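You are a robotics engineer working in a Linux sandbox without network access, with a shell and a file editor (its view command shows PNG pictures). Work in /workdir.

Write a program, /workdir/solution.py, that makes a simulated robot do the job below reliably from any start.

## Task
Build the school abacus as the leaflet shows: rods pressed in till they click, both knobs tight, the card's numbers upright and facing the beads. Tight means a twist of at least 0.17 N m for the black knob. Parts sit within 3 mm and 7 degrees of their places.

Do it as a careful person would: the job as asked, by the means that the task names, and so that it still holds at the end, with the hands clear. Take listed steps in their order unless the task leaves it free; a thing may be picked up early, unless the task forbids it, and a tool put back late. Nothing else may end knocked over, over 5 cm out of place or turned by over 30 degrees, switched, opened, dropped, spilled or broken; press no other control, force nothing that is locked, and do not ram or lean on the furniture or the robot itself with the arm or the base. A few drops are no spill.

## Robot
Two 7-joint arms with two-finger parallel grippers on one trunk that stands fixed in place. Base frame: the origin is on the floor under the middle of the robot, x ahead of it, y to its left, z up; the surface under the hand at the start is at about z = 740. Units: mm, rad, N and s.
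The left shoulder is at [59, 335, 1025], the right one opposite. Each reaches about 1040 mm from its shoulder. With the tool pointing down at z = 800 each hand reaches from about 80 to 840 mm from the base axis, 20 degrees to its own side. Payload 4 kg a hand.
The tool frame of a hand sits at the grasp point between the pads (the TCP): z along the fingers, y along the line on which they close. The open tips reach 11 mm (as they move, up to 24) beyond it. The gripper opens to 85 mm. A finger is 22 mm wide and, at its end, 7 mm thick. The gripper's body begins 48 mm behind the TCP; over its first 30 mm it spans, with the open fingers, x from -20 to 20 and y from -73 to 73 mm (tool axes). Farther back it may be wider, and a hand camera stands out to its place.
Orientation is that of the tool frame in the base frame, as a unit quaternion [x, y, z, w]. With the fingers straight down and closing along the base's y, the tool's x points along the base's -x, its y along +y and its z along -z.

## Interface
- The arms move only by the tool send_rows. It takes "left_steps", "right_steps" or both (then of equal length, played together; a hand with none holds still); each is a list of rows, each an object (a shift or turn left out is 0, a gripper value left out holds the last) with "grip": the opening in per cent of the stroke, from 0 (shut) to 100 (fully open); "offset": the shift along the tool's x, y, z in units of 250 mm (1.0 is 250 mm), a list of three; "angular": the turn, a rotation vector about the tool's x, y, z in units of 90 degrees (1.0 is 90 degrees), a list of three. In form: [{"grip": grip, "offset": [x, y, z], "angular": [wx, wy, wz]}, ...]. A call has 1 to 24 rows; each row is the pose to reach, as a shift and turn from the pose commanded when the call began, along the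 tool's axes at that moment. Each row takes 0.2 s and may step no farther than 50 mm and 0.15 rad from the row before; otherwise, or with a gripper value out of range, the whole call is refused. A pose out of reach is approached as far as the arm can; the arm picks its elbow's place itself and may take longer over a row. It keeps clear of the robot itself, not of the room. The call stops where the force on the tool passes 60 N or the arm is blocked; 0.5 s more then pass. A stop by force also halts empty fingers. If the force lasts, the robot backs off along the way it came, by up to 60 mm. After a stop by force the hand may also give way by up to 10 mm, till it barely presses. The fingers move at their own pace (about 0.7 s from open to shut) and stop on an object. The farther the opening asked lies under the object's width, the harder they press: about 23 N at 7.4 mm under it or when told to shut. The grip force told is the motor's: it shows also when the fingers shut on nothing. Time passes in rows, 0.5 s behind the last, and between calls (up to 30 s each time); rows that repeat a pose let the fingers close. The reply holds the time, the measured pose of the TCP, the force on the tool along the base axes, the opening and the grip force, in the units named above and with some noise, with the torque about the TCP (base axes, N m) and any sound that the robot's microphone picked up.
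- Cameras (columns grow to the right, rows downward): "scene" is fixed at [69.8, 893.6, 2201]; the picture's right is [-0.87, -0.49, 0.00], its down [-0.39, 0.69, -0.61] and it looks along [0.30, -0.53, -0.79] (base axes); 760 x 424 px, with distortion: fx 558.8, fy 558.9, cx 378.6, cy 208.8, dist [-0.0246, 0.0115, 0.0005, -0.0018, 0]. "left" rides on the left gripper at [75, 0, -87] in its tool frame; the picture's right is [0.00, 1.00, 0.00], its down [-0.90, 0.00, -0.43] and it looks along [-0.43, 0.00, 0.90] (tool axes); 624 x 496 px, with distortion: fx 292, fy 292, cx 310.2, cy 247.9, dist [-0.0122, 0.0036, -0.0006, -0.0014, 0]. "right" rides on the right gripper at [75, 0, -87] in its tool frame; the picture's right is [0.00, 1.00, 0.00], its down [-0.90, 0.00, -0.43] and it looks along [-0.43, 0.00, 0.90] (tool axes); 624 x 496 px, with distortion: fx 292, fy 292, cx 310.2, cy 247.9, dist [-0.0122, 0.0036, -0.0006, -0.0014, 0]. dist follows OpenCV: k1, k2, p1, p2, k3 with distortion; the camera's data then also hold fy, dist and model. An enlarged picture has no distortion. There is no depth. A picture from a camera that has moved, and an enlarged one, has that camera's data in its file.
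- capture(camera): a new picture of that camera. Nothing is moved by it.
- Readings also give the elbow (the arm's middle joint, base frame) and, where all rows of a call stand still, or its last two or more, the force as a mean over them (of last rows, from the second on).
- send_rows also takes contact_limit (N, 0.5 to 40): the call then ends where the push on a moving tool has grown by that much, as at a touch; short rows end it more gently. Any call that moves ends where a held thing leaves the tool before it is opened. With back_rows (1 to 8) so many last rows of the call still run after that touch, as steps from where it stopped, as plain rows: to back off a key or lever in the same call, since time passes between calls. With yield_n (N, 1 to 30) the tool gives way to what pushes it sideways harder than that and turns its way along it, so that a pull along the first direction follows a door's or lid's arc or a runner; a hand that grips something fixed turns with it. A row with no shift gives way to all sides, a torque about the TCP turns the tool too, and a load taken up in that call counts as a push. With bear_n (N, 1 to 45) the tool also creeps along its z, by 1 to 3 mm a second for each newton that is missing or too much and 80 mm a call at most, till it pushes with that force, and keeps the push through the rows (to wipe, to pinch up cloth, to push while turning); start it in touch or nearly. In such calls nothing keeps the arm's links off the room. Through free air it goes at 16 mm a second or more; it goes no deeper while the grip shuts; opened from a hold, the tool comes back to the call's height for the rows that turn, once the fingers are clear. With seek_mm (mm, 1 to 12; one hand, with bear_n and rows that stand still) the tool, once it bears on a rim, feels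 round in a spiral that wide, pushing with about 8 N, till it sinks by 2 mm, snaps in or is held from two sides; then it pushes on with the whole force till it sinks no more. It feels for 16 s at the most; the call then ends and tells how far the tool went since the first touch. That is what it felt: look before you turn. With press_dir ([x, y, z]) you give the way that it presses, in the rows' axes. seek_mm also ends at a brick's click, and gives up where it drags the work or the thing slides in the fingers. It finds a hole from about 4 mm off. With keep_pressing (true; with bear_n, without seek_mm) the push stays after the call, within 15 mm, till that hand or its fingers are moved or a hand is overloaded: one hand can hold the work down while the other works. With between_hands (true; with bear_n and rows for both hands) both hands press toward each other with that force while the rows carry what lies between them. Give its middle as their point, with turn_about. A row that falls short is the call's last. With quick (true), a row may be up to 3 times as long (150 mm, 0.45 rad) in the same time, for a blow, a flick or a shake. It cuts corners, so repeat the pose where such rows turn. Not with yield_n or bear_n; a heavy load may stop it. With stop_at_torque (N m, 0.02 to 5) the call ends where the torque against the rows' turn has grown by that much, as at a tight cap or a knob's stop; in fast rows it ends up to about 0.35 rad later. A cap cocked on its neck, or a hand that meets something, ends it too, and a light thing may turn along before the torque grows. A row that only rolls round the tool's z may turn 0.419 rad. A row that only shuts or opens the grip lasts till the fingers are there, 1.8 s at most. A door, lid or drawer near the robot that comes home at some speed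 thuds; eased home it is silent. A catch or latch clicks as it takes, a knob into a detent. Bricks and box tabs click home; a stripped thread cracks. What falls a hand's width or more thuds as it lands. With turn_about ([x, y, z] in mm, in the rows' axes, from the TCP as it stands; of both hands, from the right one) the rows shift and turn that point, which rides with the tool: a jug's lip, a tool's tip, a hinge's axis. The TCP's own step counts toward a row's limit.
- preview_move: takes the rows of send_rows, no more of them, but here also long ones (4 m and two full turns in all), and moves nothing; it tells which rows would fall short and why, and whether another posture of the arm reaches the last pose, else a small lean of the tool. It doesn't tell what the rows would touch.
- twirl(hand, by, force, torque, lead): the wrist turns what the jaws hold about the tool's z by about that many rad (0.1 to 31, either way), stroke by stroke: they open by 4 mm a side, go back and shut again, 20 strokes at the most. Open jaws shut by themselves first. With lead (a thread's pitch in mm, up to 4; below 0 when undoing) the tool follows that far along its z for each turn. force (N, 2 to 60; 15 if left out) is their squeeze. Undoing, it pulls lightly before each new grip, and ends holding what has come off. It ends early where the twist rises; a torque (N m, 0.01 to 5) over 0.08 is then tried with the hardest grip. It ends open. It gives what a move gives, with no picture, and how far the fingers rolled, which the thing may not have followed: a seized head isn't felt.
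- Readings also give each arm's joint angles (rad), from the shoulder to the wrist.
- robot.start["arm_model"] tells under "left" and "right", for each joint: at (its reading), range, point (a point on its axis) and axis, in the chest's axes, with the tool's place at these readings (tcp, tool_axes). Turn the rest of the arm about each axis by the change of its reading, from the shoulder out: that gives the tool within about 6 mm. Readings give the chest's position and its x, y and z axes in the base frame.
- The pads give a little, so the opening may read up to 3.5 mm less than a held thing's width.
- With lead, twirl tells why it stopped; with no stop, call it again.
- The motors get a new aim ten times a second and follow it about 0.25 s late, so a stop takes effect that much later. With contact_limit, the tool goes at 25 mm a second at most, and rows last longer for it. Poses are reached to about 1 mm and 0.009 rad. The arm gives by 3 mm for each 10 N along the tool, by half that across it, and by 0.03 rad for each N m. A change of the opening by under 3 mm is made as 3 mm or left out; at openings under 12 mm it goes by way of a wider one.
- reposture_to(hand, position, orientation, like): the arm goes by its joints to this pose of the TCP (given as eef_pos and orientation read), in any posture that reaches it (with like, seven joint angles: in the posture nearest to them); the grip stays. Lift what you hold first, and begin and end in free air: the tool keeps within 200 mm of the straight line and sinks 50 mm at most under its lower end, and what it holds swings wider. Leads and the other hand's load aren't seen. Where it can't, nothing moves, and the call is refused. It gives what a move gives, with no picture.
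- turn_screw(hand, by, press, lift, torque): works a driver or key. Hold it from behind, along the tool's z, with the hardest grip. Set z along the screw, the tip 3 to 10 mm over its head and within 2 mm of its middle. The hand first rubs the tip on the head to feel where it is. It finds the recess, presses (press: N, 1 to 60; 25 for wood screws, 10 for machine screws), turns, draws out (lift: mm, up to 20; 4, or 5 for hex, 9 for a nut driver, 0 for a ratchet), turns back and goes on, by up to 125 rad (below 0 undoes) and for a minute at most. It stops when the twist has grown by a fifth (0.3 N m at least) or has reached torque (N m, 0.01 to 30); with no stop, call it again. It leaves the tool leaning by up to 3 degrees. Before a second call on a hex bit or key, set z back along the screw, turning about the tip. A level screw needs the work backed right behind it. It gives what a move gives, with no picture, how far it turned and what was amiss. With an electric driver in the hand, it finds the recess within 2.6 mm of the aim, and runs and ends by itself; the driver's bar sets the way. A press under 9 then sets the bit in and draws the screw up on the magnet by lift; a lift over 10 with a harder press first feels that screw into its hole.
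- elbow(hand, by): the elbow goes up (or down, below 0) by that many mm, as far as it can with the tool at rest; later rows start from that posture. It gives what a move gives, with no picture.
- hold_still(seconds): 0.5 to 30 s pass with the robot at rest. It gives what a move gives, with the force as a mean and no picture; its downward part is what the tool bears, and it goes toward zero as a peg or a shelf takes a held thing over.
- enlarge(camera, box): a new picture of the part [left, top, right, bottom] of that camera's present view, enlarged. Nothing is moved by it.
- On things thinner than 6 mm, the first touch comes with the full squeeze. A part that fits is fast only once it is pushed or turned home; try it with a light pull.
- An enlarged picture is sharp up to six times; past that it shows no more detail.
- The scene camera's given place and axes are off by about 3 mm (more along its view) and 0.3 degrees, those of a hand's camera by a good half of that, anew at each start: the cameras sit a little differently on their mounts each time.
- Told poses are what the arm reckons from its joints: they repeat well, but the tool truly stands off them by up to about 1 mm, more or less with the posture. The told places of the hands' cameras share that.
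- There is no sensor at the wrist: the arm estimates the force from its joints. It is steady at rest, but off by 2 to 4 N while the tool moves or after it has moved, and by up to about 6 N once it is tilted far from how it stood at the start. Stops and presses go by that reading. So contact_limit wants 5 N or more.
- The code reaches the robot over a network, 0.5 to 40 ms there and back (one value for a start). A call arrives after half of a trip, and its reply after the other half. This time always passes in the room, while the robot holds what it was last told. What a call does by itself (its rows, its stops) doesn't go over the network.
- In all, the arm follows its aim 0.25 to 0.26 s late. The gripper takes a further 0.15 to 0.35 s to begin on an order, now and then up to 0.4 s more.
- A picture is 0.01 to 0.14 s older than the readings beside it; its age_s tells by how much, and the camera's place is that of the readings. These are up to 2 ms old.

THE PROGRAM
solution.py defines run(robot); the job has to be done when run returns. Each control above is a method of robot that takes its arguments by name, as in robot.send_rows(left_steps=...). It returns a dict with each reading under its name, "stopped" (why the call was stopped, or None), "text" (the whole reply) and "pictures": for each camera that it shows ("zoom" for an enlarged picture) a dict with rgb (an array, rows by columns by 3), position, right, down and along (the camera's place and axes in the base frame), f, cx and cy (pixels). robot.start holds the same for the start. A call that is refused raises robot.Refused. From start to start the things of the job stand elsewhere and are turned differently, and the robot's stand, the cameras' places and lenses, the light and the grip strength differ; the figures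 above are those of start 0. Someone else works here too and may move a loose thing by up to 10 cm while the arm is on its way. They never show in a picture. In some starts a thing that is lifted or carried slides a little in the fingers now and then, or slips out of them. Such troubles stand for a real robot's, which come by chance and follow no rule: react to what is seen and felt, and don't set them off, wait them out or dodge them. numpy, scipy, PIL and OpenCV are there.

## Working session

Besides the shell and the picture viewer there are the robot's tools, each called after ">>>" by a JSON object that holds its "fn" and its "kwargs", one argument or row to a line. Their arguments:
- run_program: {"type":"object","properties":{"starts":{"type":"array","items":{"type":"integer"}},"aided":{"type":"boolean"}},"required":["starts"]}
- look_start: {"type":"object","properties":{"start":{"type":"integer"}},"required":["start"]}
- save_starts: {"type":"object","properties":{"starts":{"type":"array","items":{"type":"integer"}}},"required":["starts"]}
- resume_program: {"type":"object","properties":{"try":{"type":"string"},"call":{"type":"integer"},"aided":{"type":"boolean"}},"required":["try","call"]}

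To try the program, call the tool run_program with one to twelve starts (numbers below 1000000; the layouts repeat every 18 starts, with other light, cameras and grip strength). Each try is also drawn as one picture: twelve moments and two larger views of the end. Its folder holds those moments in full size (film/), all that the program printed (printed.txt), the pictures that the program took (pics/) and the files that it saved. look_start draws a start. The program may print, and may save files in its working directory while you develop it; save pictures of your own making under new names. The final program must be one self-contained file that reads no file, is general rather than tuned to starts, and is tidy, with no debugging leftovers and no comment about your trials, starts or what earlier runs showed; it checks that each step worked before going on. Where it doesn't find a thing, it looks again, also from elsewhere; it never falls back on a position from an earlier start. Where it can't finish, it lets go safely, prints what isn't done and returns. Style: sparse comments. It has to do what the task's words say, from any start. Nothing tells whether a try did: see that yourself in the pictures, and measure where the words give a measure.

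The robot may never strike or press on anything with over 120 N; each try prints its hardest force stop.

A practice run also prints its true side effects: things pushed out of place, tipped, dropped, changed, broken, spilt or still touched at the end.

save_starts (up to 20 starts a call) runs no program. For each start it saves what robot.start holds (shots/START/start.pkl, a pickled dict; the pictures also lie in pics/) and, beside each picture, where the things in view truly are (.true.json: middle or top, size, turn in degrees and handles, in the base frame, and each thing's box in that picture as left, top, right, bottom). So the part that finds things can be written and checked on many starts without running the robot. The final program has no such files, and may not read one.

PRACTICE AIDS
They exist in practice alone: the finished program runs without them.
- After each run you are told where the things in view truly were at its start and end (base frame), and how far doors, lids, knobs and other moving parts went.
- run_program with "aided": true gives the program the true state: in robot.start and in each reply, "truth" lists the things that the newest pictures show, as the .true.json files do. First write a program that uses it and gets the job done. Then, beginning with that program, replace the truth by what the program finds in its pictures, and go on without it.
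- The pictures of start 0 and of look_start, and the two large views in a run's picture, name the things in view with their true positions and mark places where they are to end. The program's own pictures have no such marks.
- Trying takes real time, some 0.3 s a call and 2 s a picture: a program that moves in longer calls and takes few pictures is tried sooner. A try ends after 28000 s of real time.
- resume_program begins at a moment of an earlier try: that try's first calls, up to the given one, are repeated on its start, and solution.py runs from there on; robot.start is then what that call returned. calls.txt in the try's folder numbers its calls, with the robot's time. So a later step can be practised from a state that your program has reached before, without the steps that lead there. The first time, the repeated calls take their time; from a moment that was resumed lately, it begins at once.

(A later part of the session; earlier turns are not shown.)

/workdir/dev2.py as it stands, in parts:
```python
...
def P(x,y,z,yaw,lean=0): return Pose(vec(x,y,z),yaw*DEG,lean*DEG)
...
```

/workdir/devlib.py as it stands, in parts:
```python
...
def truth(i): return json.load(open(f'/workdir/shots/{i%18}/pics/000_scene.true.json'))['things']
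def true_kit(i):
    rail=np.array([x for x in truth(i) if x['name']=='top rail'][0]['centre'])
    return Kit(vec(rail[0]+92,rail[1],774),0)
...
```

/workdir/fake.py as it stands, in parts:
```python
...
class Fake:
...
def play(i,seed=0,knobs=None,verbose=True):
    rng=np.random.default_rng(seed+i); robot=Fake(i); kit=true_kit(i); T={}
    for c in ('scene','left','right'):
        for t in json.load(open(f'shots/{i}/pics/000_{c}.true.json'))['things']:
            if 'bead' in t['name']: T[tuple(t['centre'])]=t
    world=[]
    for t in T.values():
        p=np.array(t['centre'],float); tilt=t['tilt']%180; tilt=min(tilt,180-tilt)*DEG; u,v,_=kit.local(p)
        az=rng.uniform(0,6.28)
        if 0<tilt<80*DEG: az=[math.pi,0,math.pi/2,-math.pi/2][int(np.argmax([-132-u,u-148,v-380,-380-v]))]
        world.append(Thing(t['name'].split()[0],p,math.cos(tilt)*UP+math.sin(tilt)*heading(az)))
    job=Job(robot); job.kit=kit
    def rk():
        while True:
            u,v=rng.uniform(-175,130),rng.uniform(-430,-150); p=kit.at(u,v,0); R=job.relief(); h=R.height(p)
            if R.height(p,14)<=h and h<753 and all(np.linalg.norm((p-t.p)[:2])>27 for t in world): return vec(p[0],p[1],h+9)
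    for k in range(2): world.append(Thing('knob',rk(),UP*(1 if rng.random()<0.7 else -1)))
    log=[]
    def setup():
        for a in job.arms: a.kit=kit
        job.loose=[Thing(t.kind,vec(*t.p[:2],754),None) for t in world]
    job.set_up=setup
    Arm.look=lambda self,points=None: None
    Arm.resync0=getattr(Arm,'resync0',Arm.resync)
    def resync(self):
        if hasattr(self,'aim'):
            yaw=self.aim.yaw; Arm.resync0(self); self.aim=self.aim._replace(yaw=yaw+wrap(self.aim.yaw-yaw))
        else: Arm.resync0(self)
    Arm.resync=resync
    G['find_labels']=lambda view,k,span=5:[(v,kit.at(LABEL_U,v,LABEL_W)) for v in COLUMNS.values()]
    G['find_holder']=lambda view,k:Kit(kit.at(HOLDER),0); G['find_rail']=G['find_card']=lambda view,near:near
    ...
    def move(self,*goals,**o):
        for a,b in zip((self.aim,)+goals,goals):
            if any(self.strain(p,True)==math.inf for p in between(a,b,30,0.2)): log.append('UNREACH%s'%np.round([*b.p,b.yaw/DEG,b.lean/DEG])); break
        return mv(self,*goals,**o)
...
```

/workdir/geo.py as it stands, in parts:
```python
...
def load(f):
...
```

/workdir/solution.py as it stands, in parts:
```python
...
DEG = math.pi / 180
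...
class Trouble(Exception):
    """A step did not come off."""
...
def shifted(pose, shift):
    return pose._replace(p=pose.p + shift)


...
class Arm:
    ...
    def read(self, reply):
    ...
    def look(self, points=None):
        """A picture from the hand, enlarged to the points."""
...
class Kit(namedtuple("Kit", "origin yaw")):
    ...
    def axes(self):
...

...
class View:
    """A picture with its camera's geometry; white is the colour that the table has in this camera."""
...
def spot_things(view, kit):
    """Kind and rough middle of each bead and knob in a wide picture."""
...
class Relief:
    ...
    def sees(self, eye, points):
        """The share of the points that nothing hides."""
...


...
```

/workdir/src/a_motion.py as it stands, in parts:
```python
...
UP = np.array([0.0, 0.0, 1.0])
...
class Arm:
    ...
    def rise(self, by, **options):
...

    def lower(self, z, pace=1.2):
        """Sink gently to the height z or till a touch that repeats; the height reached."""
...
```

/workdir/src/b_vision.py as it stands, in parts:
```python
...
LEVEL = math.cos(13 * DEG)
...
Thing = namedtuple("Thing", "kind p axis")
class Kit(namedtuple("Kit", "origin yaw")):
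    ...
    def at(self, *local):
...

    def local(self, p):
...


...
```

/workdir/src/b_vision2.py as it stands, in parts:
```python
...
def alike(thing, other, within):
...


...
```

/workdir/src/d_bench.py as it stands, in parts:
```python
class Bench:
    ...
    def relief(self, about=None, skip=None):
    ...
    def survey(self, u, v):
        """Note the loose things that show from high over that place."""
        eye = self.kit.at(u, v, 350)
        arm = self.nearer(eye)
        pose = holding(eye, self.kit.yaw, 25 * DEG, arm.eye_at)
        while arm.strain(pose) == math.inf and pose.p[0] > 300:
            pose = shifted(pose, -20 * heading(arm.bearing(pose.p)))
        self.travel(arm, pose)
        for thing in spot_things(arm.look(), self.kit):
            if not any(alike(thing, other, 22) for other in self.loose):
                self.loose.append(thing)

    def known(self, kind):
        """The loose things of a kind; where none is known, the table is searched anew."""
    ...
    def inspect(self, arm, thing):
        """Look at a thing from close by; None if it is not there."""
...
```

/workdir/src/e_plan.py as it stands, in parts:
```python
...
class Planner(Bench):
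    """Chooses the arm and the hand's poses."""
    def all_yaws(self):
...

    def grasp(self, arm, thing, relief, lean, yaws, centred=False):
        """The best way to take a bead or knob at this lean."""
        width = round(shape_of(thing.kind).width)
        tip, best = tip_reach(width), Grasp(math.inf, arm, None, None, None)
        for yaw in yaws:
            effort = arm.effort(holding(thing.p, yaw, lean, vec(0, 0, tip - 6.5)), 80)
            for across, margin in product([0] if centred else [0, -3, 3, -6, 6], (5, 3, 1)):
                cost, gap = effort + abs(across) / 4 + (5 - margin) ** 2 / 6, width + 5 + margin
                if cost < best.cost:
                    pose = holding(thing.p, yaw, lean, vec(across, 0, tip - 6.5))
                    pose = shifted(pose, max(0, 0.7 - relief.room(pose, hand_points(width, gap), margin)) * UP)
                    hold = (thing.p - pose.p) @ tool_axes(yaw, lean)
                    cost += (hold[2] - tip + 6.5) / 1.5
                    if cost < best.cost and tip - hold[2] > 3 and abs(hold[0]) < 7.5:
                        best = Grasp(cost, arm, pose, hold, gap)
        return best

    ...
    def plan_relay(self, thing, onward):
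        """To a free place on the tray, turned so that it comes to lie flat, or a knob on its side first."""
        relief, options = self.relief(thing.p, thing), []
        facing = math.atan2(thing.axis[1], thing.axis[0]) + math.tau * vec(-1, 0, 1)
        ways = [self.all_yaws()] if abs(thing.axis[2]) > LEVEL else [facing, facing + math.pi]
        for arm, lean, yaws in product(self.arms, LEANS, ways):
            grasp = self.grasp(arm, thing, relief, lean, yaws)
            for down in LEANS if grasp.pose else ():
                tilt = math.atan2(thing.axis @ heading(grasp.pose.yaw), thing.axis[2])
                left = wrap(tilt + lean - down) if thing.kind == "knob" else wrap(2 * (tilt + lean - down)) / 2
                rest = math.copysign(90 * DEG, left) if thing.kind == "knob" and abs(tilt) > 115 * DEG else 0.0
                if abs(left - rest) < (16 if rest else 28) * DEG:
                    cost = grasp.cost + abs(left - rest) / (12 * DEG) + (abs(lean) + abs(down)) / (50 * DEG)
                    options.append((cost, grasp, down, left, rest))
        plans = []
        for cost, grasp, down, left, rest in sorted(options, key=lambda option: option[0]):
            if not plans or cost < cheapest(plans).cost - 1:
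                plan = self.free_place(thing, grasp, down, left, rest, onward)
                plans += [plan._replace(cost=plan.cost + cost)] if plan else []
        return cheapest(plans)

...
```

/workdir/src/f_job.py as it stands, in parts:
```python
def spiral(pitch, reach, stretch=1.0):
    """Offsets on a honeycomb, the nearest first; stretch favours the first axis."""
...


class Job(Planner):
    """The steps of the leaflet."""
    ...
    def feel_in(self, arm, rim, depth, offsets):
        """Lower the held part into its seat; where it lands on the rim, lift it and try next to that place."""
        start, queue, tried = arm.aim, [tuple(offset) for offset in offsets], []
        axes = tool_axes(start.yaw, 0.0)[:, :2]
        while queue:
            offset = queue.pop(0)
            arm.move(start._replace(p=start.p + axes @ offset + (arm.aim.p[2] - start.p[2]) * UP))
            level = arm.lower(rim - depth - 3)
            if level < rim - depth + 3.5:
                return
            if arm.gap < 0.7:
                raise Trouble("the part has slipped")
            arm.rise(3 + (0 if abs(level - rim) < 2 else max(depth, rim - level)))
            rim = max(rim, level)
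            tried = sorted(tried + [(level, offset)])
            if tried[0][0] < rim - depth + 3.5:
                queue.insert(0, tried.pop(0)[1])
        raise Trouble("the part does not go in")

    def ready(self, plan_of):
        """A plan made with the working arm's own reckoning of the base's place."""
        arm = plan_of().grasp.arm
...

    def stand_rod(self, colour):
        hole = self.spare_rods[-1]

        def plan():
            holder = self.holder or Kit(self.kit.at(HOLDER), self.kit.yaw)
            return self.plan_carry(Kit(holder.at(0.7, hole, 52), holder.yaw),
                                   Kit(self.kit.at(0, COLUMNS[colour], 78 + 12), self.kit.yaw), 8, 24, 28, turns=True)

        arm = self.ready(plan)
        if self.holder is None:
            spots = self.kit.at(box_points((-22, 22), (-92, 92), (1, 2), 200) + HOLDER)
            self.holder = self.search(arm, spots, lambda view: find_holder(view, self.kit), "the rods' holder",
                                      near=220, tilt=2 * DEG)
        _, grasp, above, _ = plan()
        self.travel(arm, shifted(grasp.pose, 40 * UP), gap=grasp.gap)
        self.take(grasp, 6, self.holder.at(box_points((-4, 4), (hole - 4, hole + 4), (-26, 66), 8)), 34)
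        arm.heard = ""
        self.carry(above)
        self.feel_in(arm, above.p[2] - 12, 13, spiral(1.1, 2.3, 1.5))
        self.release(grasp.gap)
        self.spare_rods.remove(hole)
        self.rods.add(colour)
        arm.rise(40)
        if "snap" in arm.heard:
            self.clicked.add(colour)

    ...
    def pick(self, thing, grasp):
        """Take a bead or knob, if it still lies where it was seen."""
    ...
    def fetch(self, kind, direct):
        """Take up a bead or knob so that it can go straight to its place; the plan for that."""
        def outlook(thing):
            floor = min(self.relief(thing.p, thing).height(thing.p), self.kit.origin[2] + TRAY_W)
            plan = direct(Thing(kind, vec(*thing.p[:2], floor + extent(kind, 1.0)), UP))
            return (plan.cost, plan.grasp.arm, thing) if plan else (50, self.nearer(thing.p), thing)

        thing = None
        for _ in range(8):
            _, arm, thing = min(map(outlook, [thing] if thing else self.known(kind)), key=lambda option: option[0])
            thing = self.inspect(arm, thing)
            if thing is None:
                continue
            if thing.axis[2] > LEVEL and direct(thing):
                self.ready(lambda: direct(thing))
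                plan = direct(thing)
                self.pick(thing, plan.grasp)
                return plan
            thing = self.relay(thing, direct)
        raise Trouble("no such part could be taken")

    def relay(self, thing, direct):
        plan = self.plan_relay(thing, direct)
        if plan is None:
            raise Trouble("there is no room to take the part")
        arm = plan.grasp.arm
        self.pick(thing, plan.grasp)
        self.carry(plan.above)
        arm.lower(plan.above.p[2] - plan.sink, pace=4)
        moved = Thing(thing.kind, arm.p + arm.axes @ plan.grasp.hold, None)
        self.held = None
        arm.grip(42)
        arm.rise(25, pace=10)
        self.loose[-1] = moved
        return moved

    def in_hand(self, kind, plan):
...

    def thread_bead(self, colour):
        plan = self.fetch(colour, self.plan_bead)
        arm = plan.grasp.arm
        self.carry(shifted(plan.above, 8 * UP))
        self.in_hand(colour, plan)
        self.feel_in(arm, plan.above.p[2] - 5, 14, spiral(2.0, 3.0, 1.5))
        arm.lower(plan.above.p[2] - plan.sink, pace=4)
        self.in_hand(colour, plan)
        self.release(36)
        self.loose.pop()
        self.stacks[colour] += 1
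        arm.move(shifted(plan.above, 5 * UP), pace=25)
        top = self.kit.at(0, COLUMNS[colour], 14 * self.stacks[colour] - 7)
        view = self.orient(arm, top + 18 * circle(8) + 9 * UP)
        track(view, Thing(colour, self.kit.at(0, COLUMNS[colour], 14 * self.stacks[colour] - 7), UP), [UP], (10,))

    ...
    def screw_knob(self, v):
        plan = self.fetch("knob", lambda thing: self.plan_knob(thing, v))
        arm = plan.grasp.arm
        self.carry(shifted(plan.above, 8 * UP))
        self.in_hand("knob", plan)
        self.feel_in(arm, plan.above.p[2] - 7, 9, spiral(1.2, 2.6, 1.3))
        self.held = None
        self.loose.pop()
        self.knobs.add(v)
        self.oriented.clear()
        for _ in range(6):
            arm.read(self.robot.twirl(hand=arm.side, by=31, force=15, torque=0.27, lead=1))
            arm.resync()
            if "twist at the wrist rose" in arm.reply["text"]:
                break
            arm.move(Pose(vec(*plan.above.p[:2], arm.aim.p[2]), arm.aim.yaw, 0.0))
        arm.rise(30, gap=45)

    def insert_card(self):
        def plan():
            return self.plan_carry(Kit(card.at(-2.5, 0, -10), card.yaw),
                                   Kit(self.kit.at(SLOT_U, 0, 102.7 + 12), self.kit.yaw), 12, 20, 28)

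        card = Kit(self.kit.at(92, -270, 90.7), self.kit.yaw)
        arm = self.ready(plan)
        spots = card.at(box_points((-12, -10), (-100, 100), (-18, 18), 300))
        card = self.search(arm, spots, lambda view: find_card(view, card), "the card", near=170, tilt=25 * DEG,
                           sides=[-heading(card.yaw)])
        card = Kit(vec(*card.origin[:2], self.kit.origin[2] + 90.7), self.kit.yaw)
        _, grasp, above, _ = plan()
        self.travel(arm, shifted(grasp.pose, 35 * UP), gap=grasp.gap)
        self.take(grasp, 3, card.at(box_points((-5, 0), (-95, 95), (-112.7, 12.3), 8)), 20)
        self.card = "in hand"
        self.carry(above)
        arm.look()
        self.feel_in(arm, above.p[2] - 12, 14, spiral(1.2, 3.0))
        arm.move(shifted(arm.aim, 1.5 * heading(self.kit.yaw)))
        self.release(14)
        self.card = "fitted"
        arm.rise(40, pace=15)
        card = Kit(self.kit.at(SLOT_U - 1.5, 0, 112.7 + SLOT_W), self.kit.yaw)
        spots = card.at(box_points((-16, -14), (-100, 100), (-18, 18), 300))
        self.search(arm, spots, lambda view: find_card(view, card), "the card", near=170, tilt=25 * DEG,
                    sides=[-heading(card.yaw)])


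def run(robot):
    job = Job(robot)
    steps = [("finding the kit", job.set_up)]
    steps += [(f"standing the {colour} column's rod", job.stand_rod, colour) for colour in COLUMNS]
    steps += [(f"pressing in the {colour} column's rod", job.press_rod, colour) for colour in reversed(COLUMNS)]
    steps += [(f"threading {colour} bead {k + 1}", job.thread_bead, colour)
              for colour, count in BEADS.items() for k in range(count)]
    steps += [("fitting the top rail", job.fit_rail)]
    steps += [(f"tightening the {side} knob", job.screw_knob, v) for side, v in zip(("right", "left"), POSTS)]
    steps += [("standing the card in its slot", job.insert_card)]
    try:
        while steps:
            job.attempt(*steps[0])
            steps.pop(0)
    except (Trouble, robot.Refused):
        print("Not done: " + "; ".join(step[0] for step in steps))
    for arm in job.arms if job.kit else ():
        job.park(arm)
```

```bash
cd /workdir && sed -i 's/Arm.look=lambda self,points=None: None/Arm.look=lambda self,points=None: 1/' fake.py && (OMP_NUM_THREADS=1 OPENBLAS_NUM_THREADS=1 timeout 560 python3 fake.py "range(0,18,2)" > tmp/f0.txt 2>&1 & OMP_NUM_THREADS=1 OPENBLAS_NUM_THREADS=1 timeout 560 python3 fake.py "range(1,18,2)" > tmp/f1.txt 2>&1; wait); cat tmp/f0.txt tmp/f1.txt | cut -c1-700
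```

```text
0 [552. -60.] sim 552 cpu 101 calls 286 r0 r0 r0 r0 l0 [red [-141  125] tilt 51 down 0 c2.9 2s] r50 r0 [red [161 353] tilt 34 down 50 c4.7 1s] l20 l0 l0 l0 l0 l0 l0 l0 l0 l0 l0 r0 r0 r0
threading yellow bead 2: there is no room to take the part
threading yellow bead 2: there is no room to take the part
threading yellow bead 2: there is no room to take the part
threading yellow bead 2: there is no room to take the part
threading yellow bead 2: there is no room to take the part
threading yellow bead 2: there is no room to take the part
Not done: threading yellow bead 2; threading green bead 1; threading green bead 2; threading green bead 3; threading green bead 4; threading blue bead 1; threading blue bead 2; fitting the top rail; tightening the right knob; tightening the left knob; standing the card in its slot
2 [502.  90.] sim 240 cpu 95 calls 127 l0 l0 l0 r0 l0 l0 l0 l0 [yellow [ 76 400] tilt 0 None 4s] [yellow [ 76 400] tilt 0 None 3s] [yellow [ 76 400] tilt 0 None 3s] [yellow [ 76 400] tilt 0 None 3s] [yellow [ 76 400] tilt 0 None 3s] [yellow [ 76 400] tilt 0 None 3s]
tightening the right knob: there is no room to take the part
tightening the right knob: there is no room to take the part
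tightening the right knob: there is no room to take the part
tightening the right knob: there is no room to take the part
tightening the right knob: there is no room to take the part
tightening the right knob: there is no room to take the part
Not done: tightening the right knob; tightening the left knob; standing the card in its slot
4 [602.  90.] sim 512 cpu 118 calls 261 l0 l0 r10 r0 l0 [red [-146  143] tilt 90 down -28 c8.7 19s] r50(5) r10 l20 l0 l0 l0 l0 l0 l0 l0 l0 l0 UNREACH[671.   5. 896. -21.   0.] [knob [  66 -154] tilt 0 None 3s] [knob [ 121 -170] tilt 0 None 2s] UNREACH[671.   5. 896. -21.   0.] [knob [  66 -154] tilt 0 None 4s] [knob [ 121 -170] tilt 0 None 2s] UNREACH[671.   5. 896. -21.   0.] [knob [  66 -154] tilt 0 None 3s] [knob [ 121 -170] tilt 0 None 2s]
threading green bead 4: there is no room to take the part
threading green bead 4: there is no room to take the part
threading green bead 4: there is no room to take the part
threading green bead 4: there is no room to take the part
threading green bead 4: there is no room to take the part
threading green bead 4: there is no room to take the part
Not done: threading green bead 4; threading blue bead 1; threading blue bead 2; fitting the top rail; tightening the right knob; tightening the left knob; standing the card in its slot
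6 [602. 140.] sim 333 cpu 76 calls 182 l0 l0 l0 r10 l0 l0 l20 l0 l10 l0 l0 l20 [green [-144  227] tilt 90 None 0s] [green [-144  227] tilt 90 None 0s] [green [-144  227] tilt 90 None 1s] [green [-144  227] tilt 90 None 0s] [green [-144  227] tilt 90 None 0s] [green [-144  227] tilt 90 None 1s]
8 [552. -60.] sim 589 cpu 111 calls 304 r0 r0 r0 r0 r0 l0 l0(3) l0 l0 l0 l0 l0 l0(3) l0 [blue [-143  350] tilt 40 down 10 c2.7 3s] r50 r0 l0 r0 [knob [   9 -249] tilt 180 down -35 c4.3 3s] r50 [knob [-100 -100] tilt 90 down -35 c3.5 1s] r50 l0 r0
1 [602. -60.] sim 560 cpu 93 calls 299 r0 r0 r0 r0 l0 l0 l20 l0 l0 l0 l0 l10 l10 l10 r10 r0 [knob [ -11 -338] tilt 180 down -35 c4.7 3s] r50 [knob [-100  -10] tilt 90 down 50 c4.7 1s] r-20 r0 [knob [  54 -351] tilt 0 down 20 c3.6 3s] r20 l0 r0
3 [602. -10.] sim 624 cpu 115 calls 318 r10 r0 r0 r0 l0 [red [-141  173] tilt 51 down -10 c4.3 5s] r40 r0 l20 l0 l0 l0 l0 l0 l20 l0 l0 r0 [knob [   4 -223] tilt 180 down -35 c5.0 4s] l50 [knob [-100   90] tilt 90 down 50 c4.8 1s] l-20 r0 [knob [  37 -348] tilt 0 down 20 c3.0 2s] r20 l0 r0
threading red bead 3: there is no room to take the part
threading red bead 3: there is no room to take the part
threading red bead 3: there is no room to take the part
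threading red bead 3: there is no room to take the part
threading red bead 3: there is no room to take the part
threading red bead 3: there is no room to take the part
Not done: threading red bead 3; threading yellow bead 1; threading yellow bead 2; threading green bead 1; threading green bead 2; threading green bead 3; threading green bead 4; threading blue bead 1; threading blue bead 2; fitting the top rail; tightening the right knob; tightening the left knob; standing the card in its slot
5 [552. 140.] sim 187 cpu 37 calls 100 UNREACH[ 509.  275. 1016.  180.    0.] l0 l0 l0 r0 l0 l0 [red [156 307] tilt 58 None 0s] [red [156 307] tilt 58 None 0s] [red [156 307] tilt 58 None 0s] [red [156 307] tilt 58 None 0s] [red [156 307] tilt 58 None 0s] [red [156 307] tilt 58 None 0s]
tightening the left knob: there is no room to take the part
tightening the left knob: there is no room to take the part
tightening the left knob: there is no room to take the part
tightening the left knob: there is no room to take the part
tightening the left knob: there is no room to take the part
tightening the left knob: there is no room to take the part
Not done: tightening the left knob; standing the card in its slot
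7 [602.  90.] sim 506 cpu 85 calls 266 UNREACH[503. 242. 998. 180.   0.] l0 l0 r10 r0 l0 l0 l20 l0 [yellow [ 62 393] tilt 90 down -28 c7.7 3s] l50(4) l0 l0 l0 l0 l20 l0 l10 l0 r0 [knob [ 129 -208] tilt 0 None 2s] [knob [ 129 -208] tilt 0 None 2s] [knob [ 129 -208] tilt 0 None 2s] [knob [ 129 -208] tilt 0 None 2s] [knob [ 129 -208] tilt 0 None 2s] [knob [ 129 -208] tilt 0 None 2s]
threading red bead 3: there is no room to take the part
threading red bead 3: there is no room to take the part
threading red bead 3: there is no room to take the part
threading red bead 3: there is no room to take the part
threading red bead 3: there is no room to take the part
threading red bead 3: there is no room to take the part
Not done: threading red bead 3; threading yellow bead 1; threading yellow bead 2; threading green bead 1; threading green bead 2; threading green bead 3; threading green bead 4; threading blue bead 1; threading blue bead 2; fitting the top rail; tightening the right knob; tightening the left knob; standing the card in its slot
9 [552. -60.] sim 183 cpu 33 calls 98 r0 r0 r0 r0 l0 l0 [red [ -4 393] tilt 90 None 0s] [red [ -4 393] tilt 90 None 0s] [red [ -4 393] tilt 90 None 0s] [red [ -4 393] tilt 90 None 0s] [red [ -4 393] tilt 90 None 0s] [red [ -4 393] tilt 90 None 0s]
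threading yellow bead 1: there is no room to take the part
threading yellow bead 1: there is no room to take the part
threading yellow bead 1: there is no room to take the part
threading yellow bead 1: there is no room to take the part
threading yellow bead 1: there is no room to take the part
threading yellow bead 1: there is no room to take the part
Not done: threading yellow bead 1; threading yellow bead 2; threading green bead 1; threading green bead 2; threading green bead 3; threading green bead 4; threading blue bead 1; threading blue bead 2; fitting the top rail; tightening the right knob; tightening the left knob; standing the card in its slot
11 [602.  40.] sim 215 cpu 55 calls 113 l0 r10 r0 r0 l0 l0 l0 [yellow [-145  287] tilt 90 None 1s] [yellow [-145  287] tilt 90 None 1s] [yellow [-145  287] tilt 90 None 1s] [yellow [-145  287] tilt 90 None 1s] [yellow [-145  287] tilt 90 None 1s] [yellow [-145  287] tilt 90 None 1s]
threading green bead 4: there is no room to take the part
threading green bead 4: there is no room to take the part
threading green bead 4: there is no room to take the part
threading green bead 4: there is no room to take the part
threading green bead 4: there is no room to take the part
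threading green bead 4: there is no room to take the part
Not done: threading green bead 4; threading blue bead 1; threading blue bead 2; fitting the top rail; tightening the right knob; tightening the left knob; standing the card in its slot
13 [552. -10.] sim 336 cpu 75 calls 182 r0 r0 r0 r0 l0 l0 l0 l0 l0 l0 l0 l0(3) [green [163  16] tilt 90 None 0s] [green [163  16] tilt 90 None 0s] [green [163  16] tilt 90 None 0s] [green [163  16] tilt 90 None 0s] [green [163  16] tilt 90 None 0s] [green [163  16] tilt 90 None 0s]
```

```bash
cd /workdir && python3 - <<'E'
from devlib import *
for i in range(18):
    kit=true_kit(i); T={}
    for c in ('scene','left','right'):
        for t in json.load(open(f'shots/{i}/pics/000_{c}.true.json'))['things']:
            if 'bead' in t['name']: T[tuple(t['centre'])]=t
    T=list(T.values()); P=np.array([kit.local(np.array(t['centre'])) for t in T]); out=[]
    for k,t in enumerate(T):
        d=np.linalg.norm(P[:,:2]-P[k,:2],axis=1); d[k]=999
        if d.min()<42 or t['tilt']%180: out.append('%s(%d,%d,%d t%d y%d d%d)'%(t['name'][0],*P[k],t['tilt'],t['yaw'],d.min()))
    print(i,' '.join(out))
E
```

```text
0 r(161,353,-23 t34 y56 d63) r(-141,124,-21 t51 y-75 d155)
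1 
2 
3 r(-141,173,-21 t51 y77 d141)
4 r(-146,143,-21 t90 y77 d82)
5 r(156,307,-21 t58 y-83 d83) y(14,395,-21 t90 y178 d52) g(146,390,-22 t45 y-120 d65) b(-38,392,-22 t40 y107 d52)
6 g(-144,227,-21 t90 y-77 d42) b(-143,185,-22 t45 y-40 d42)
7 y(62,393,-21 t90 y12 d74)
8 b(-143,350,-22 t40 y107 d72)
9 r(-4,393,-21 t90 y-4 d70) g(-140,151,-21 t63 y143 d169)
10 y(161,-18,-21 t90 y85 d85) g(-144,55,-22 t37 y109 d154)
11 y(-145,287,-21 t90 y-84 d78)
12 g(-144,185,-22 t43 y4 d65)
13 g(163,16,-21 t90 y-67 d164) b(-141,101,-21 t47 y-135 d127)
14 y(-148,1,-21 t90 y101 d265) g(156,72,-21 t53 y-76 d54)
15 g(-146,207,-23 t31 y55 d102)
16 
17 
```

```bash
cd /workdir && python3 - <<'E'
from fake import *
job=Job(Fake(2)); job.kit=kit=true_kit(2)
print([ (t['centre'],t['tilt'],t['foot_top_z']) for t in truth(2) if 'yellow' in t['name']])
t=Thing('yellow',kit.at(76,400,-27),UP)
R=job.relief(t.p,t)
print(job.grasp(job.left,t,R,0.0,job.all_yaws()))
for i in (5,13,10,14): print([ (t['centre'],t['tilt'],t['foot_top_z']) for t in truth(i) if t['tilt']==90])
E
```

```text
[([386.0, 329.0, 759.0], 0, [752.0, 766.0]), ([578.0, 490.0, 747.0], 0, [740.0, 754.0])]
Grasp(cost=np.float64(0.13333333333337785), arm=<devlib.Arm object at 0x7f45a6616f90>, pose=Pose(p=array([578. , 490. , 764.3]), yaw=np.float64(-1.5707963267948966), lean=0.0), hold=array([ 0. ,  0. , 17.3]), gap=38)
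[([566.0, 535.0, 753.0], 90, [735.0, 771.0])]
[([715.0, 6.0, 753.0], 90, [735.0, 771.0])]
[([713.0, 71.0, 753.0], 90, [735.0, 771.0])]
[([504.0, 92.0, 753.0], 90, [735.0, 771.0])]
```

```bash
cd /workdir && python3 - <<'E'
from fake import *
import devlib
o=Planner.plan_relay
def pr(self,thing,on):
    print(thing,[(t.kind,self.kit.local(t.p).round()) for t in self.loose]); R=self.relief(thing.p,thing)
    print(self.grasp(self.left,thing,R,0.0,self.all_yaws())); sys.exit()
Planner.plan_relay=pr
play(2)
E
```

```text
Thing(kind='yellow', p=array([578., 490., 747.]), axis=array([0., 0., 1.])) [('green', array([125., 405., -20.])), ('green', array([-154.,   36.,  -20.])), ('green', array([121.,  12., -20.])), ('green', array([112., 148., -20.])), ('blue', array([105.,  83., -20.])), ('blue', array([ 43., 173., -20.])), ('knob', array([-129., -309.,  -20.])), ('knob', array([ -46., -253.,  -20.])), ('yellow', array([ 76., 400., -27.]))]
Grasp(cost=inf, arm=<devlib.Arm object at 0x7fd9e8886f90>, pose=None, hold=None, gap=None)
```

```bash
cd /workdir && grep -l -i "knob\|twirl" runs/*/solution.py | head -20; for d in 009 010 011 012 013; do echo == $d; grep -n -i "stud\|knob\|kn " runs/${d}_start0/printed.txt | head -8 | cut -c1-200; done; tail -32 runs/012_start0/solution.py | cut -c1-220
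```

```text
runs/010_start0/solution.py
runs/011_start0/solution.py
runs/012_start0/solution.py
runs/013_start0/solution.py
runs/014_start0/solution.py
runs/014_start1/solution.py
runs/014_start2/solution.py
runs/014_start3/solution.py
runs/014_start4/solution.py
runs/014_start5/solution.py
runs/014_start6/solution.py
runs/014_start7/solution.py
runs/014_start8/solution.py
runs/015_start29/solution.py
runs/015_start31/solution.py
runs/015_start32/solution.py
runs/015_start34/solution.py
== 009
== 010
4:knob r [ 581.5 -274.4  783.7] e [3.7 1.1 6.2] F [ 2.   0.7 10. ] M [-0.05, -0.36, 0.12] gap 24.1 18.8 
5:knob on r [ 553.  -176.8  896. ] e [0. 0. 0.] F [-1.6  0.8 -1.4] M [0.23, -0.15, 0.01] gap 24.1 18.8 stopped in row 3 (right hand): the force on the tool changed by as much as was asked; the command
== 011
1:[{'name': 'black knob', 'centre': [575.0, -277.0, 761.0], 'size': [25.0, 25.0, 18.0], 'yaw': -77.0, 'tilt': 0, 'foot_top_z': [752.0, 770.0]}]
2:knob r [ 577.7 -275.6  778.2] e [-0.1 -0.1  0.1] F [ 1.   0.4 -0.7] M [0.03, 0.32, 0.13] gap 24.1 18.5 
3:knob on r [ 551.6 -177.3  887.2] e [0. 0. 0.] F [0.9 0.2 0. ] M [0.03, -0.05, 0.18] gap 24.1 18.7 stopped in row 7 (right hand): the force on the tool changed by as much as was asked; the commanded 
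== 012
== 013
        rows = [{"grip": float(np.clip(100 * gap / STROKE, 0, 100))}]
        self.read(self.robot.send_rows(**{self.side + "_steps": rows}))
import time as _t
def show(a,tag=''):
    r=a.reply
    extra=[l for l in r['text'].split('\n') if not l.startswith(('left_','right_','chest','time_s','left joints','right joints'))]
    print(tag,a.side[0],a.p,'e',np.round(a.p-a.aim.p,1),'F',a.force,'M',r[a.side+'_moment'],'gap',a.gap,a.squeeze,' | '.join(extra)[:200])
def P(x,y,z,yaw,lean=0): return Pose(vec(x,y,z),yaw*DEG,lean*DEG)
def cap(a): return a.robot.capture(camera=a.side)
def zoomat(a,X,k=4):
    c=a.axes.T@(np.array(X)-a.p)-CAMERA_AT
    al=np.array([-0.4319,0,0.9019]); dn=np.array([-0.9019,0,-0.4319])
    u=310+292*c[1]/(c@al); v=248+292*(c@dn)/(c@al)
    w,hh=312/k,248/k
    u=np.clip(u,w,624-w); v=np.clip(v,hh,496-hh)
    return a.robot.enlarge(camera=a.side,box=[int(round(b)) for b in (u-w,v-hh,u+w,v+hh)])
def run(robot):
    t0=_t.time()
    L,R=Arm(robot,'left'),Arm(robot,'right')
    def kn():
        r=zoomat(R,R.p-17*UP,3); print([(t['centre'],t['size'],t['yaw'],t['tilt']) for t in r['truth'] if 'knob' in t['name']])
    def roll(by,dz=0,step=0.41,**kw):
        n=math.ceil(abs(by)/step)
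        rows=[{'angular':[0,0,by*k/n/(90*DEG)],'offset':[0,0,dz*k/n/250]} for k in range(1,n+1)]
        t=R.reply['time_s']
        r=R.read(robot.send_rows(right_steps=rows,**kw)); R.resync(); show(R,'roll %.1f s j7 %.2f'%(r['time_s']-t,r['right_joint angles'][6]))
    kn()
    R.grip(34); roll(-2.5); R.grip(15); show(R)
    for i in range(3):
        roll(5,stop_at_torque=0.3); kn()
        R.grip(34); roll(-5,quick=(i==1),step=0.44 if i==1 else 0.41); R.grip(15); print(R.reply['time_s'])
    print(_t.time()-t0)
```

```bash
cd /workdir && python3 - <<'E'
def sub(f,a,b,n=1):
    s=open(f).read(); assert s.count(a)>=1,(f,a); open(f,'w').write(s.replace(a,b) if n==0 else s.replace(a,b,n))
d='src/d_bench.py'; j='src/f_job.py'; e='src/e_plan.py'
sub(e,'tip - hold[2] > 3 and','tip - hold[2] > 0.3 and')
sub(e,'''                if abs(left - rest) < (16 if rest else 28) * DEG:
                    cost = grasp.cost + abs(left - rest) / (12 * DEG) + (abs(lean) + abs(down)) / (50 * DEG)
''','''                topple = (left - rest) / ((9 if rest else 14 if thing.kind == "knob" else 27) * DEG)
                if abs(topple) < 2:
                    cost = grasp.cost + topple ** 2 + (abs(lean) + abs(down)) / (50 * DEG)
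''')
sub(d,'''        for thing in spot_things(arm.look(), self.kit):
            if not any(alike(thing, other, 22) for other in self.loose):
''','''        view, relief = arm.look(), self.relief()
        for thing in spot_things(view, self.kit):
            hidden = thing.kind == "knob" and not relief.sees(view.eye, thing.p[None] + 30 * UP)
            if not hidden and not any(alike(thing, other, 22) for other in self.loose):
''')
s=open(j).read()
a=s.index('        thing = None\n        for _ in range(8):'); b=s.index('        arm = plan.grasp.arm\n        self.pick(thing, plan.grasp)\n        self.carry')
s=s[:a]+'''        thing = None
        for _ in range(8):
            _, arm, thing = min(map(outlook, [thing] if thing else self.known(kind)), key=lambda option: option[0])
            thing = self.inspect(arm, thing)
            if thing is None:
                continue
            neighbours = [other for other in self.loose[:-1] if np.linalg.norm(other.p - thing.p) < 65]
            plan = direct(thing) if thing.axis[2] > LEVEL else None
            if plan is None:
                neighbours = [other if other.axis is not None else self.inspect(arm, other) for other in neighbours]
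                plan = direct(thing) if thing.axis[2] > LEVEL else None
            if plan is not None:
                self.ready(lambda: plan)
                plan = direct(thing) or plan
                self.pick(thing, plan.grasp)
                return plan
            thing = self.relay(thing, direct) or self.clear_away(neighbours)
        raise Trouble("no such part could be taken")

    def clear_away(self, things):
        if not any(thing and self.relay(thing, lambda after: True) for thing in things):
            raise Trouble("there is no room to take the part")

    def relay(self, thing, onward):
        """Lay a thing down at a better place; None if there is no way to."""
        plan = self.plan_relay(thing, onward)
        if plan is None:
            return None
'''+s[b:]
open(j,'w').write(s)
sub(j,'''        start, queue, tried = arm.aim, [tuple(offset) for offset in offsets], []
''','''        start, queue, tried = arm.aim, [tuple(offset) for offset in offsets], []
        enough = max(depth - 3.5, depth / 2)
''')
sub(j,'''            if level < rim - depth + 3.5:''','''            if level < rim - enough:''')
sub(j,'''tried[0][0] < rim - depth + 3.5''','''tried[0][0] < rim - enough''')
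sub(j,'''        self.feel_in(arm, plan.above.p[2] - 7, 9, spiral(1.2, 2.6, 1.3))
''','''        arm.move(shifted(plan.above, 5 * arm.axes[:, 1]))
        rim = arm.lower(plan.above.p[2] - 10)
        arm.rise(3)
        arm.move(shifted(plan.above, (rim + 3 - plan.above.p[2]) * UP))
        self.feel_in(arm, rim, 3.5, spiral(1.2, 2.6, 1.3))
''')
sub(j,'''    def stand_rod(self, colour):
''','''    def stand_rod(self, colour):
        if colour in self.rods:
            return
''')
sub(j,'''    def thread_bead(self, colour):
''','''    def thread_bead(self, colour, count):
        if self.stacks[colour] >= count:
            return
''')
sub(j,'job.thread_bead, colour)','job.thread_bead, colour, k + 1)')
sub(j,'''    def insert_card(self):
''','''    def insert_card(self):
        if self.card == "fitted":
            return
''')
E
cat > trace.py <<'E'


# ---- dev tracer
import time as _t, pickle as _pk
_T=open('trace.txt','w'); _LOG=[]; _S=dict(n=0,t=0,pic=None,truth=None,job=None,depth=0)
def _w(*a): print('%4d %5.0f'%(_S['n'],_S['t']),' '*_S['depth'],*a,file=_T,flush=True)
def _loc(p):
    k=_S['job'].kit
    return '(%.1f %.1f %.1f)'%tuple(k.local(np.array(p,float)) if k else p)
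def _f(x):
    if isinstance(x,Thing): return '%s%s%s'%(x.kind,_loc(x.p),'' if x.axis is None else ' t%.0f/%.0f'%(math.acos(np.clip(x.axis[2],-1,1))/DEG,math.atan2(x.axis[1],x.axis[0])/DEG))
    if isinstance(x,Pose): return '%s y%.0f l%.0f'%(_loc(x.p),x.yaw/DEG,x.lean/DEG)
    if isinstance(x,Kit): return 'K%s %.2f'%(_loc(x.origin),x.yaw/DEG)
    if isinstance(x,Arm): return x.side[0]
    if isinstance(x,Grasp): return 'G[%s c%.1f %s hold%s gap%s]'%(x.arm.side[0],x.cost,_f(x.pose),np.round(x.hold,1),x.gap)
    if isinstance(x,Plan): return 'P[c%.1f %s above %s sink %s]'%(x.cost,_f(x.grasp),_f(x.above),x.sink and round(x.sink))
    if isinstance(x,(float,np.floating)): return '%.2f'%x
    if isinstance(x,(str,int)) or x is None: return str(x)
    if isinstance(x,tuple): return ' '.join(map(_f,x))
    if isinstance(x,View): return 'pic%s'%x.no
    return '.'
class _Robot:
    def __init__(s,r): s._r=r; s.start=r.start; s.Refused=r.Refused
    def __getattr__(s,name):
        def call(**k):
            _S['n']+=1
            try: r=getattr(s._r,name)(**k)
            except s.Refused as e: _w('REFUSED',name,e); raise
            _S['t']=r.get('time_s',_S['t'])
            extra=[l for l in r['text'].split('\n') if l and not l.startswith(('left_','right_','chest','time_s'))]
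            if r.get('pictures'):
                _S['truth']=r.get('truth')
            elif extra and not (len(extra)==1 and 'changed by as much as was asked' in extra[0]): _w('  !',name,' | '.join(extra)[:420])
            return r
        return call
_vi=View.__init__
def _view(s,picture,white,*a):
    _vi(s,picture,white,*a); s.no=_S['n']; s.truth=_S['truth']
    _LOG.append(dict(no=s.no,white=white,eye=a,kit=_S['job'] and _S['job'].kit and tuple(_S['job'].kit),truth=s.truth,
        picture=dict(picture,rgb=cv2.imencode('.jpg',picture['rgb'],[1,97,cv2.IMWRITE_JPEG_SAMPLING_FACTOR,cv2.IMWRITE_JPEG_SAMPLING_FACTOR_444])[1]),
        arms=_S['job'] and {a.side:(a.p,a.axes,a.gap) for a in _S['job'].arms},notes=[]))
View.__init__=_view
def _note(view,*a):
    for e in _LOG[::-1]:
        if e['no']==view.no: e['notes'].append(a); return
def _plain(x): return [_plain(y) for y in x] if isinstance(x,(tuple,list)) else x if isinstance(x,(np.ndarray,str,float,int,type(None))) else None
def _wrapf(name):
    f=globals()[name]
    def g(*a,**k):
        r=f(*a,**k); views=[v for x in a for v in (x if isinstance(x,list) else [x]) if isinstance(v,View)]
        for v in views: _note(v,name,_plain(a),_plain(r))
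        ex=''
        t=r[0] if isinstance(r,tuple) and isinstance(r[0],Thing) else r
        if name=='track': ex='d=%s'%np.round(t.p-a[1].p,1)
        if isinstance(t,Thing) and views[-1].truth:
            T=[x for x in views[-1].truth if t.kind in x['name']]
            if T: x=min(T,key=lambda x:np.linalg.norm(t.p-x['centre'])); ex+=' err=%s t%s'%(np.round(t.p-x['centre'],1),x['tilt'])
        _w(name,'pic%d'%views[0].no,'->',_f(r),ex); return r
    globals()[name]=g
def _wrapm(cls,name,post=None,pre=True):
    f=getattr(cls,name)
    def g(s,*a,**k):
        if pre: _w(name,*map(_f,a))
        _S['depth']+=pre
        try: r=f(s,*a,**k)
        except Exception as e: _w('XX',name,repr(e)); raise
        finally: _S['depth']-=pre
        if post: _w(name,'=',post(s,r,*a))
        return r
    setattr(cls,name,g)
for _n in ('fit_thing','track','find_holder','find_rail','find_card'): _wrapf(_n)
for _n in ('attempt','take','carry','let_go','survey'): _wrapm(Job,_n)
_wrapm(Job,'feel_in',lambda s,r,arm,*a:_loc(arm.p))
_wrapm(Job,'orient',lambda s,r,arm,*a:'%s pic%d %s %.2f'%(arm.side,r.no,s.kit.origin.round(2),s.kit.yaw/DEG),False)
_wrapm(Job,'calibrate',lambda s,r,arm:'%s %s %s %.2f'%(arm.side,arm.eye_shift.round(1),s.kit.origin.round(2),s.kit.yaw/DEG),False)
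_wrapm(Job,'set_up',lambda s,r:' '.join(map(_f,s.loose)),False)
_wrapm(Job,'plan_relay',lambda s,r,*a:_f(r),False)
_wrapm(Arm,'lower',lambda s,r,z,*a:'%s z%.1f (asked %.1f) F%s gap%.1f'%(_loc(s.p),r,z,s.force,s.gap),False)
_wrapm(Arm,'grip',lambda s,r,g:'%s -> %.1f sq%.0f at %s F%s'%(g,s.gap,s.squeeze,_loc(s.p),s.force),False)
_ji=Job.__init__
def _job(s,robot): _ji(s,robot); _S['job']=s
Job.__init__=_job
_run=run
def run(robot):
    t0=_t.time()
    try: _run(_Robot(robot))
    finally:
        _pk.dump(_LOG,open('log.pkl','wb')); print('real',round(_t.time()-t0),'sim',_S['t'],'calls',_S['n'])
E
cat src/*.py trace.py > solution.py; python3 -m pyflakes solution.py 2>/dev/null | head
(OMP_NUM_THREADS=1 OPENBLAS_NUM_THREADS=1 timeout 400 python3 fake.py "[2,6,10]" > tmp/f0.txt 2>&1 & OMP_NUM_THREADS=1 OPENBLAS_NUM_THREADS=1 timeout 400 python3 fake.py "[5,9,13]" > tmp/f1.txt 2>&1; wait); cat tmp/f0.txt tmp/f1.txt | uniq| cut -c1-600
```

```text
2 [502.  90.] sim 551 cpu 85 calls 295 l0 l0 l0 r0 l0 l0 l0 l0 l10(7) l0 l0 l0 l0 l0 l0 l0 l0 [knob [ -46 -253] tilt 180 down 50 c6.0 6s] l-35 [knob [-100  110] tilt 90 down 50 c3.2 1s] l-35 l0 r0
Traceback (most recent call last):
  File "/workdir/fake.py", line 92, in <module>
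    for i in eval(sys.argv[1]): play(i,int(sys.argv[2]) if len(sys.argv)>2 else 0)
                                ~~~~^^^^^^^^^^^^^^^^^^^^^^^^^^^^^^^^^^^^^^^^^^^^^^
  File "/workdir/fake.py", line 88, in play
    try: run(robot)
         ~~~^^^^^^^
  File "/workdir/src/f_job.py", line 319, in run
    job.attempt(*steps[0])
    ~~~~~~~~~~~^^^^^^^^^^^
  File "/workdir/src/f_job.py", line 22, in attempt
    return step(*args)
  File "/workdir/src/f_job.py", line 221, in thread_bead
    plan = self.fetch(colour, self.plan_bead)
  File "/workdir/src/f_job.py", line 189, in fetch
    thing = self.relay(thing, direct) or self.clear_away(neighbours)
            ~~~~~~~~~~^^^^^^^^^^^^^^^
  File "/workdir/fake.py", line 75, in relay
    m=relay0(thing,direct); a=st['plan'].grasp.arm.axes@st['axis']
                              ^^^^^^^^^^^^^^^^
AttributeError: 'NoneType' object has no attribute 'grasp'
Traceback (most recent call last):
  File "/workdir/fake.py", line 92, in <module>
    for i in eval(sys.argv[1]): play(i,int(sys.argv[2]) if len(sys.argv)>2 else 0)
                                ~~~~^^^^^^^^^^^^^^^^^^^^^^^^^^^^^^^^^^^^^^^^^^^^^^
  File "/workdir/fake.py", line 88, in play
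    try: run(robot)
         ~~~^^^^^^^
  File "/workdir/src/f_job.py", line 319, in run
    job.attempt(*steps[0])
    ~~~~~~~~~~~^^^^^^^^^^^
  File "/workdir/src/f_job.py", line 22, in attempt
    return step(*args)
  File "/workdir/src/f_job.py", line 256, in screw_knob
    plan = self.fetch("knob", lambda thing: self.plan_knob(thing, v))
  File "/workdir/src/f_job.py", line 189, in fetch
    thing = self.relay(thing, direct) or self.clear_away(neighbours)
            ~~~~~~~~~~^^^^^^^^^^^^^^^
  File "/workdir/fake.py", line 75, in relay
    m=relay0(thing,direct); a=st['plan'].grasp.arm.axes@st['axis']
                              ^^^^^^^^^^^^^^^^
AttributeError: 'NoneType' object has no attribute 'grasp'
```

```bash
cd /workdir && python3 - <<'E'
s=open('fake.py').read()
s=s.replace("m=relay0(thing,direct); a=","m=relay0(thing,direct)\n        if m is None: return m\n        a=")
s=s.replace("p=np.array(t['centre'],float); tilt","p=np.array(t['centre'],float)+(0,0,1)*np.array(t['tilt']==90); tilt")
s=s.replace("az=rng.uniform(0,6.28)","az=(t['yaw']+90)*DEG+math.pi/2")
open('fake.py','w').write(s)
E
export OMP_NUM_THREADS=1 OPENBLAS_NUM_THREADS=1; nohup python3 fake.py "range(0,18,2)" 1 > tmp/f0.txt 2>&1 &
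cd /workdir; export OMP_NUM_THREADS=1 OPENBLAS_NUM_THREADS=1; nohup python3 fake.py "range(1,18,2)" 1 > tmp/f1.txt 2>&1 &
```

```text
(no output)
```

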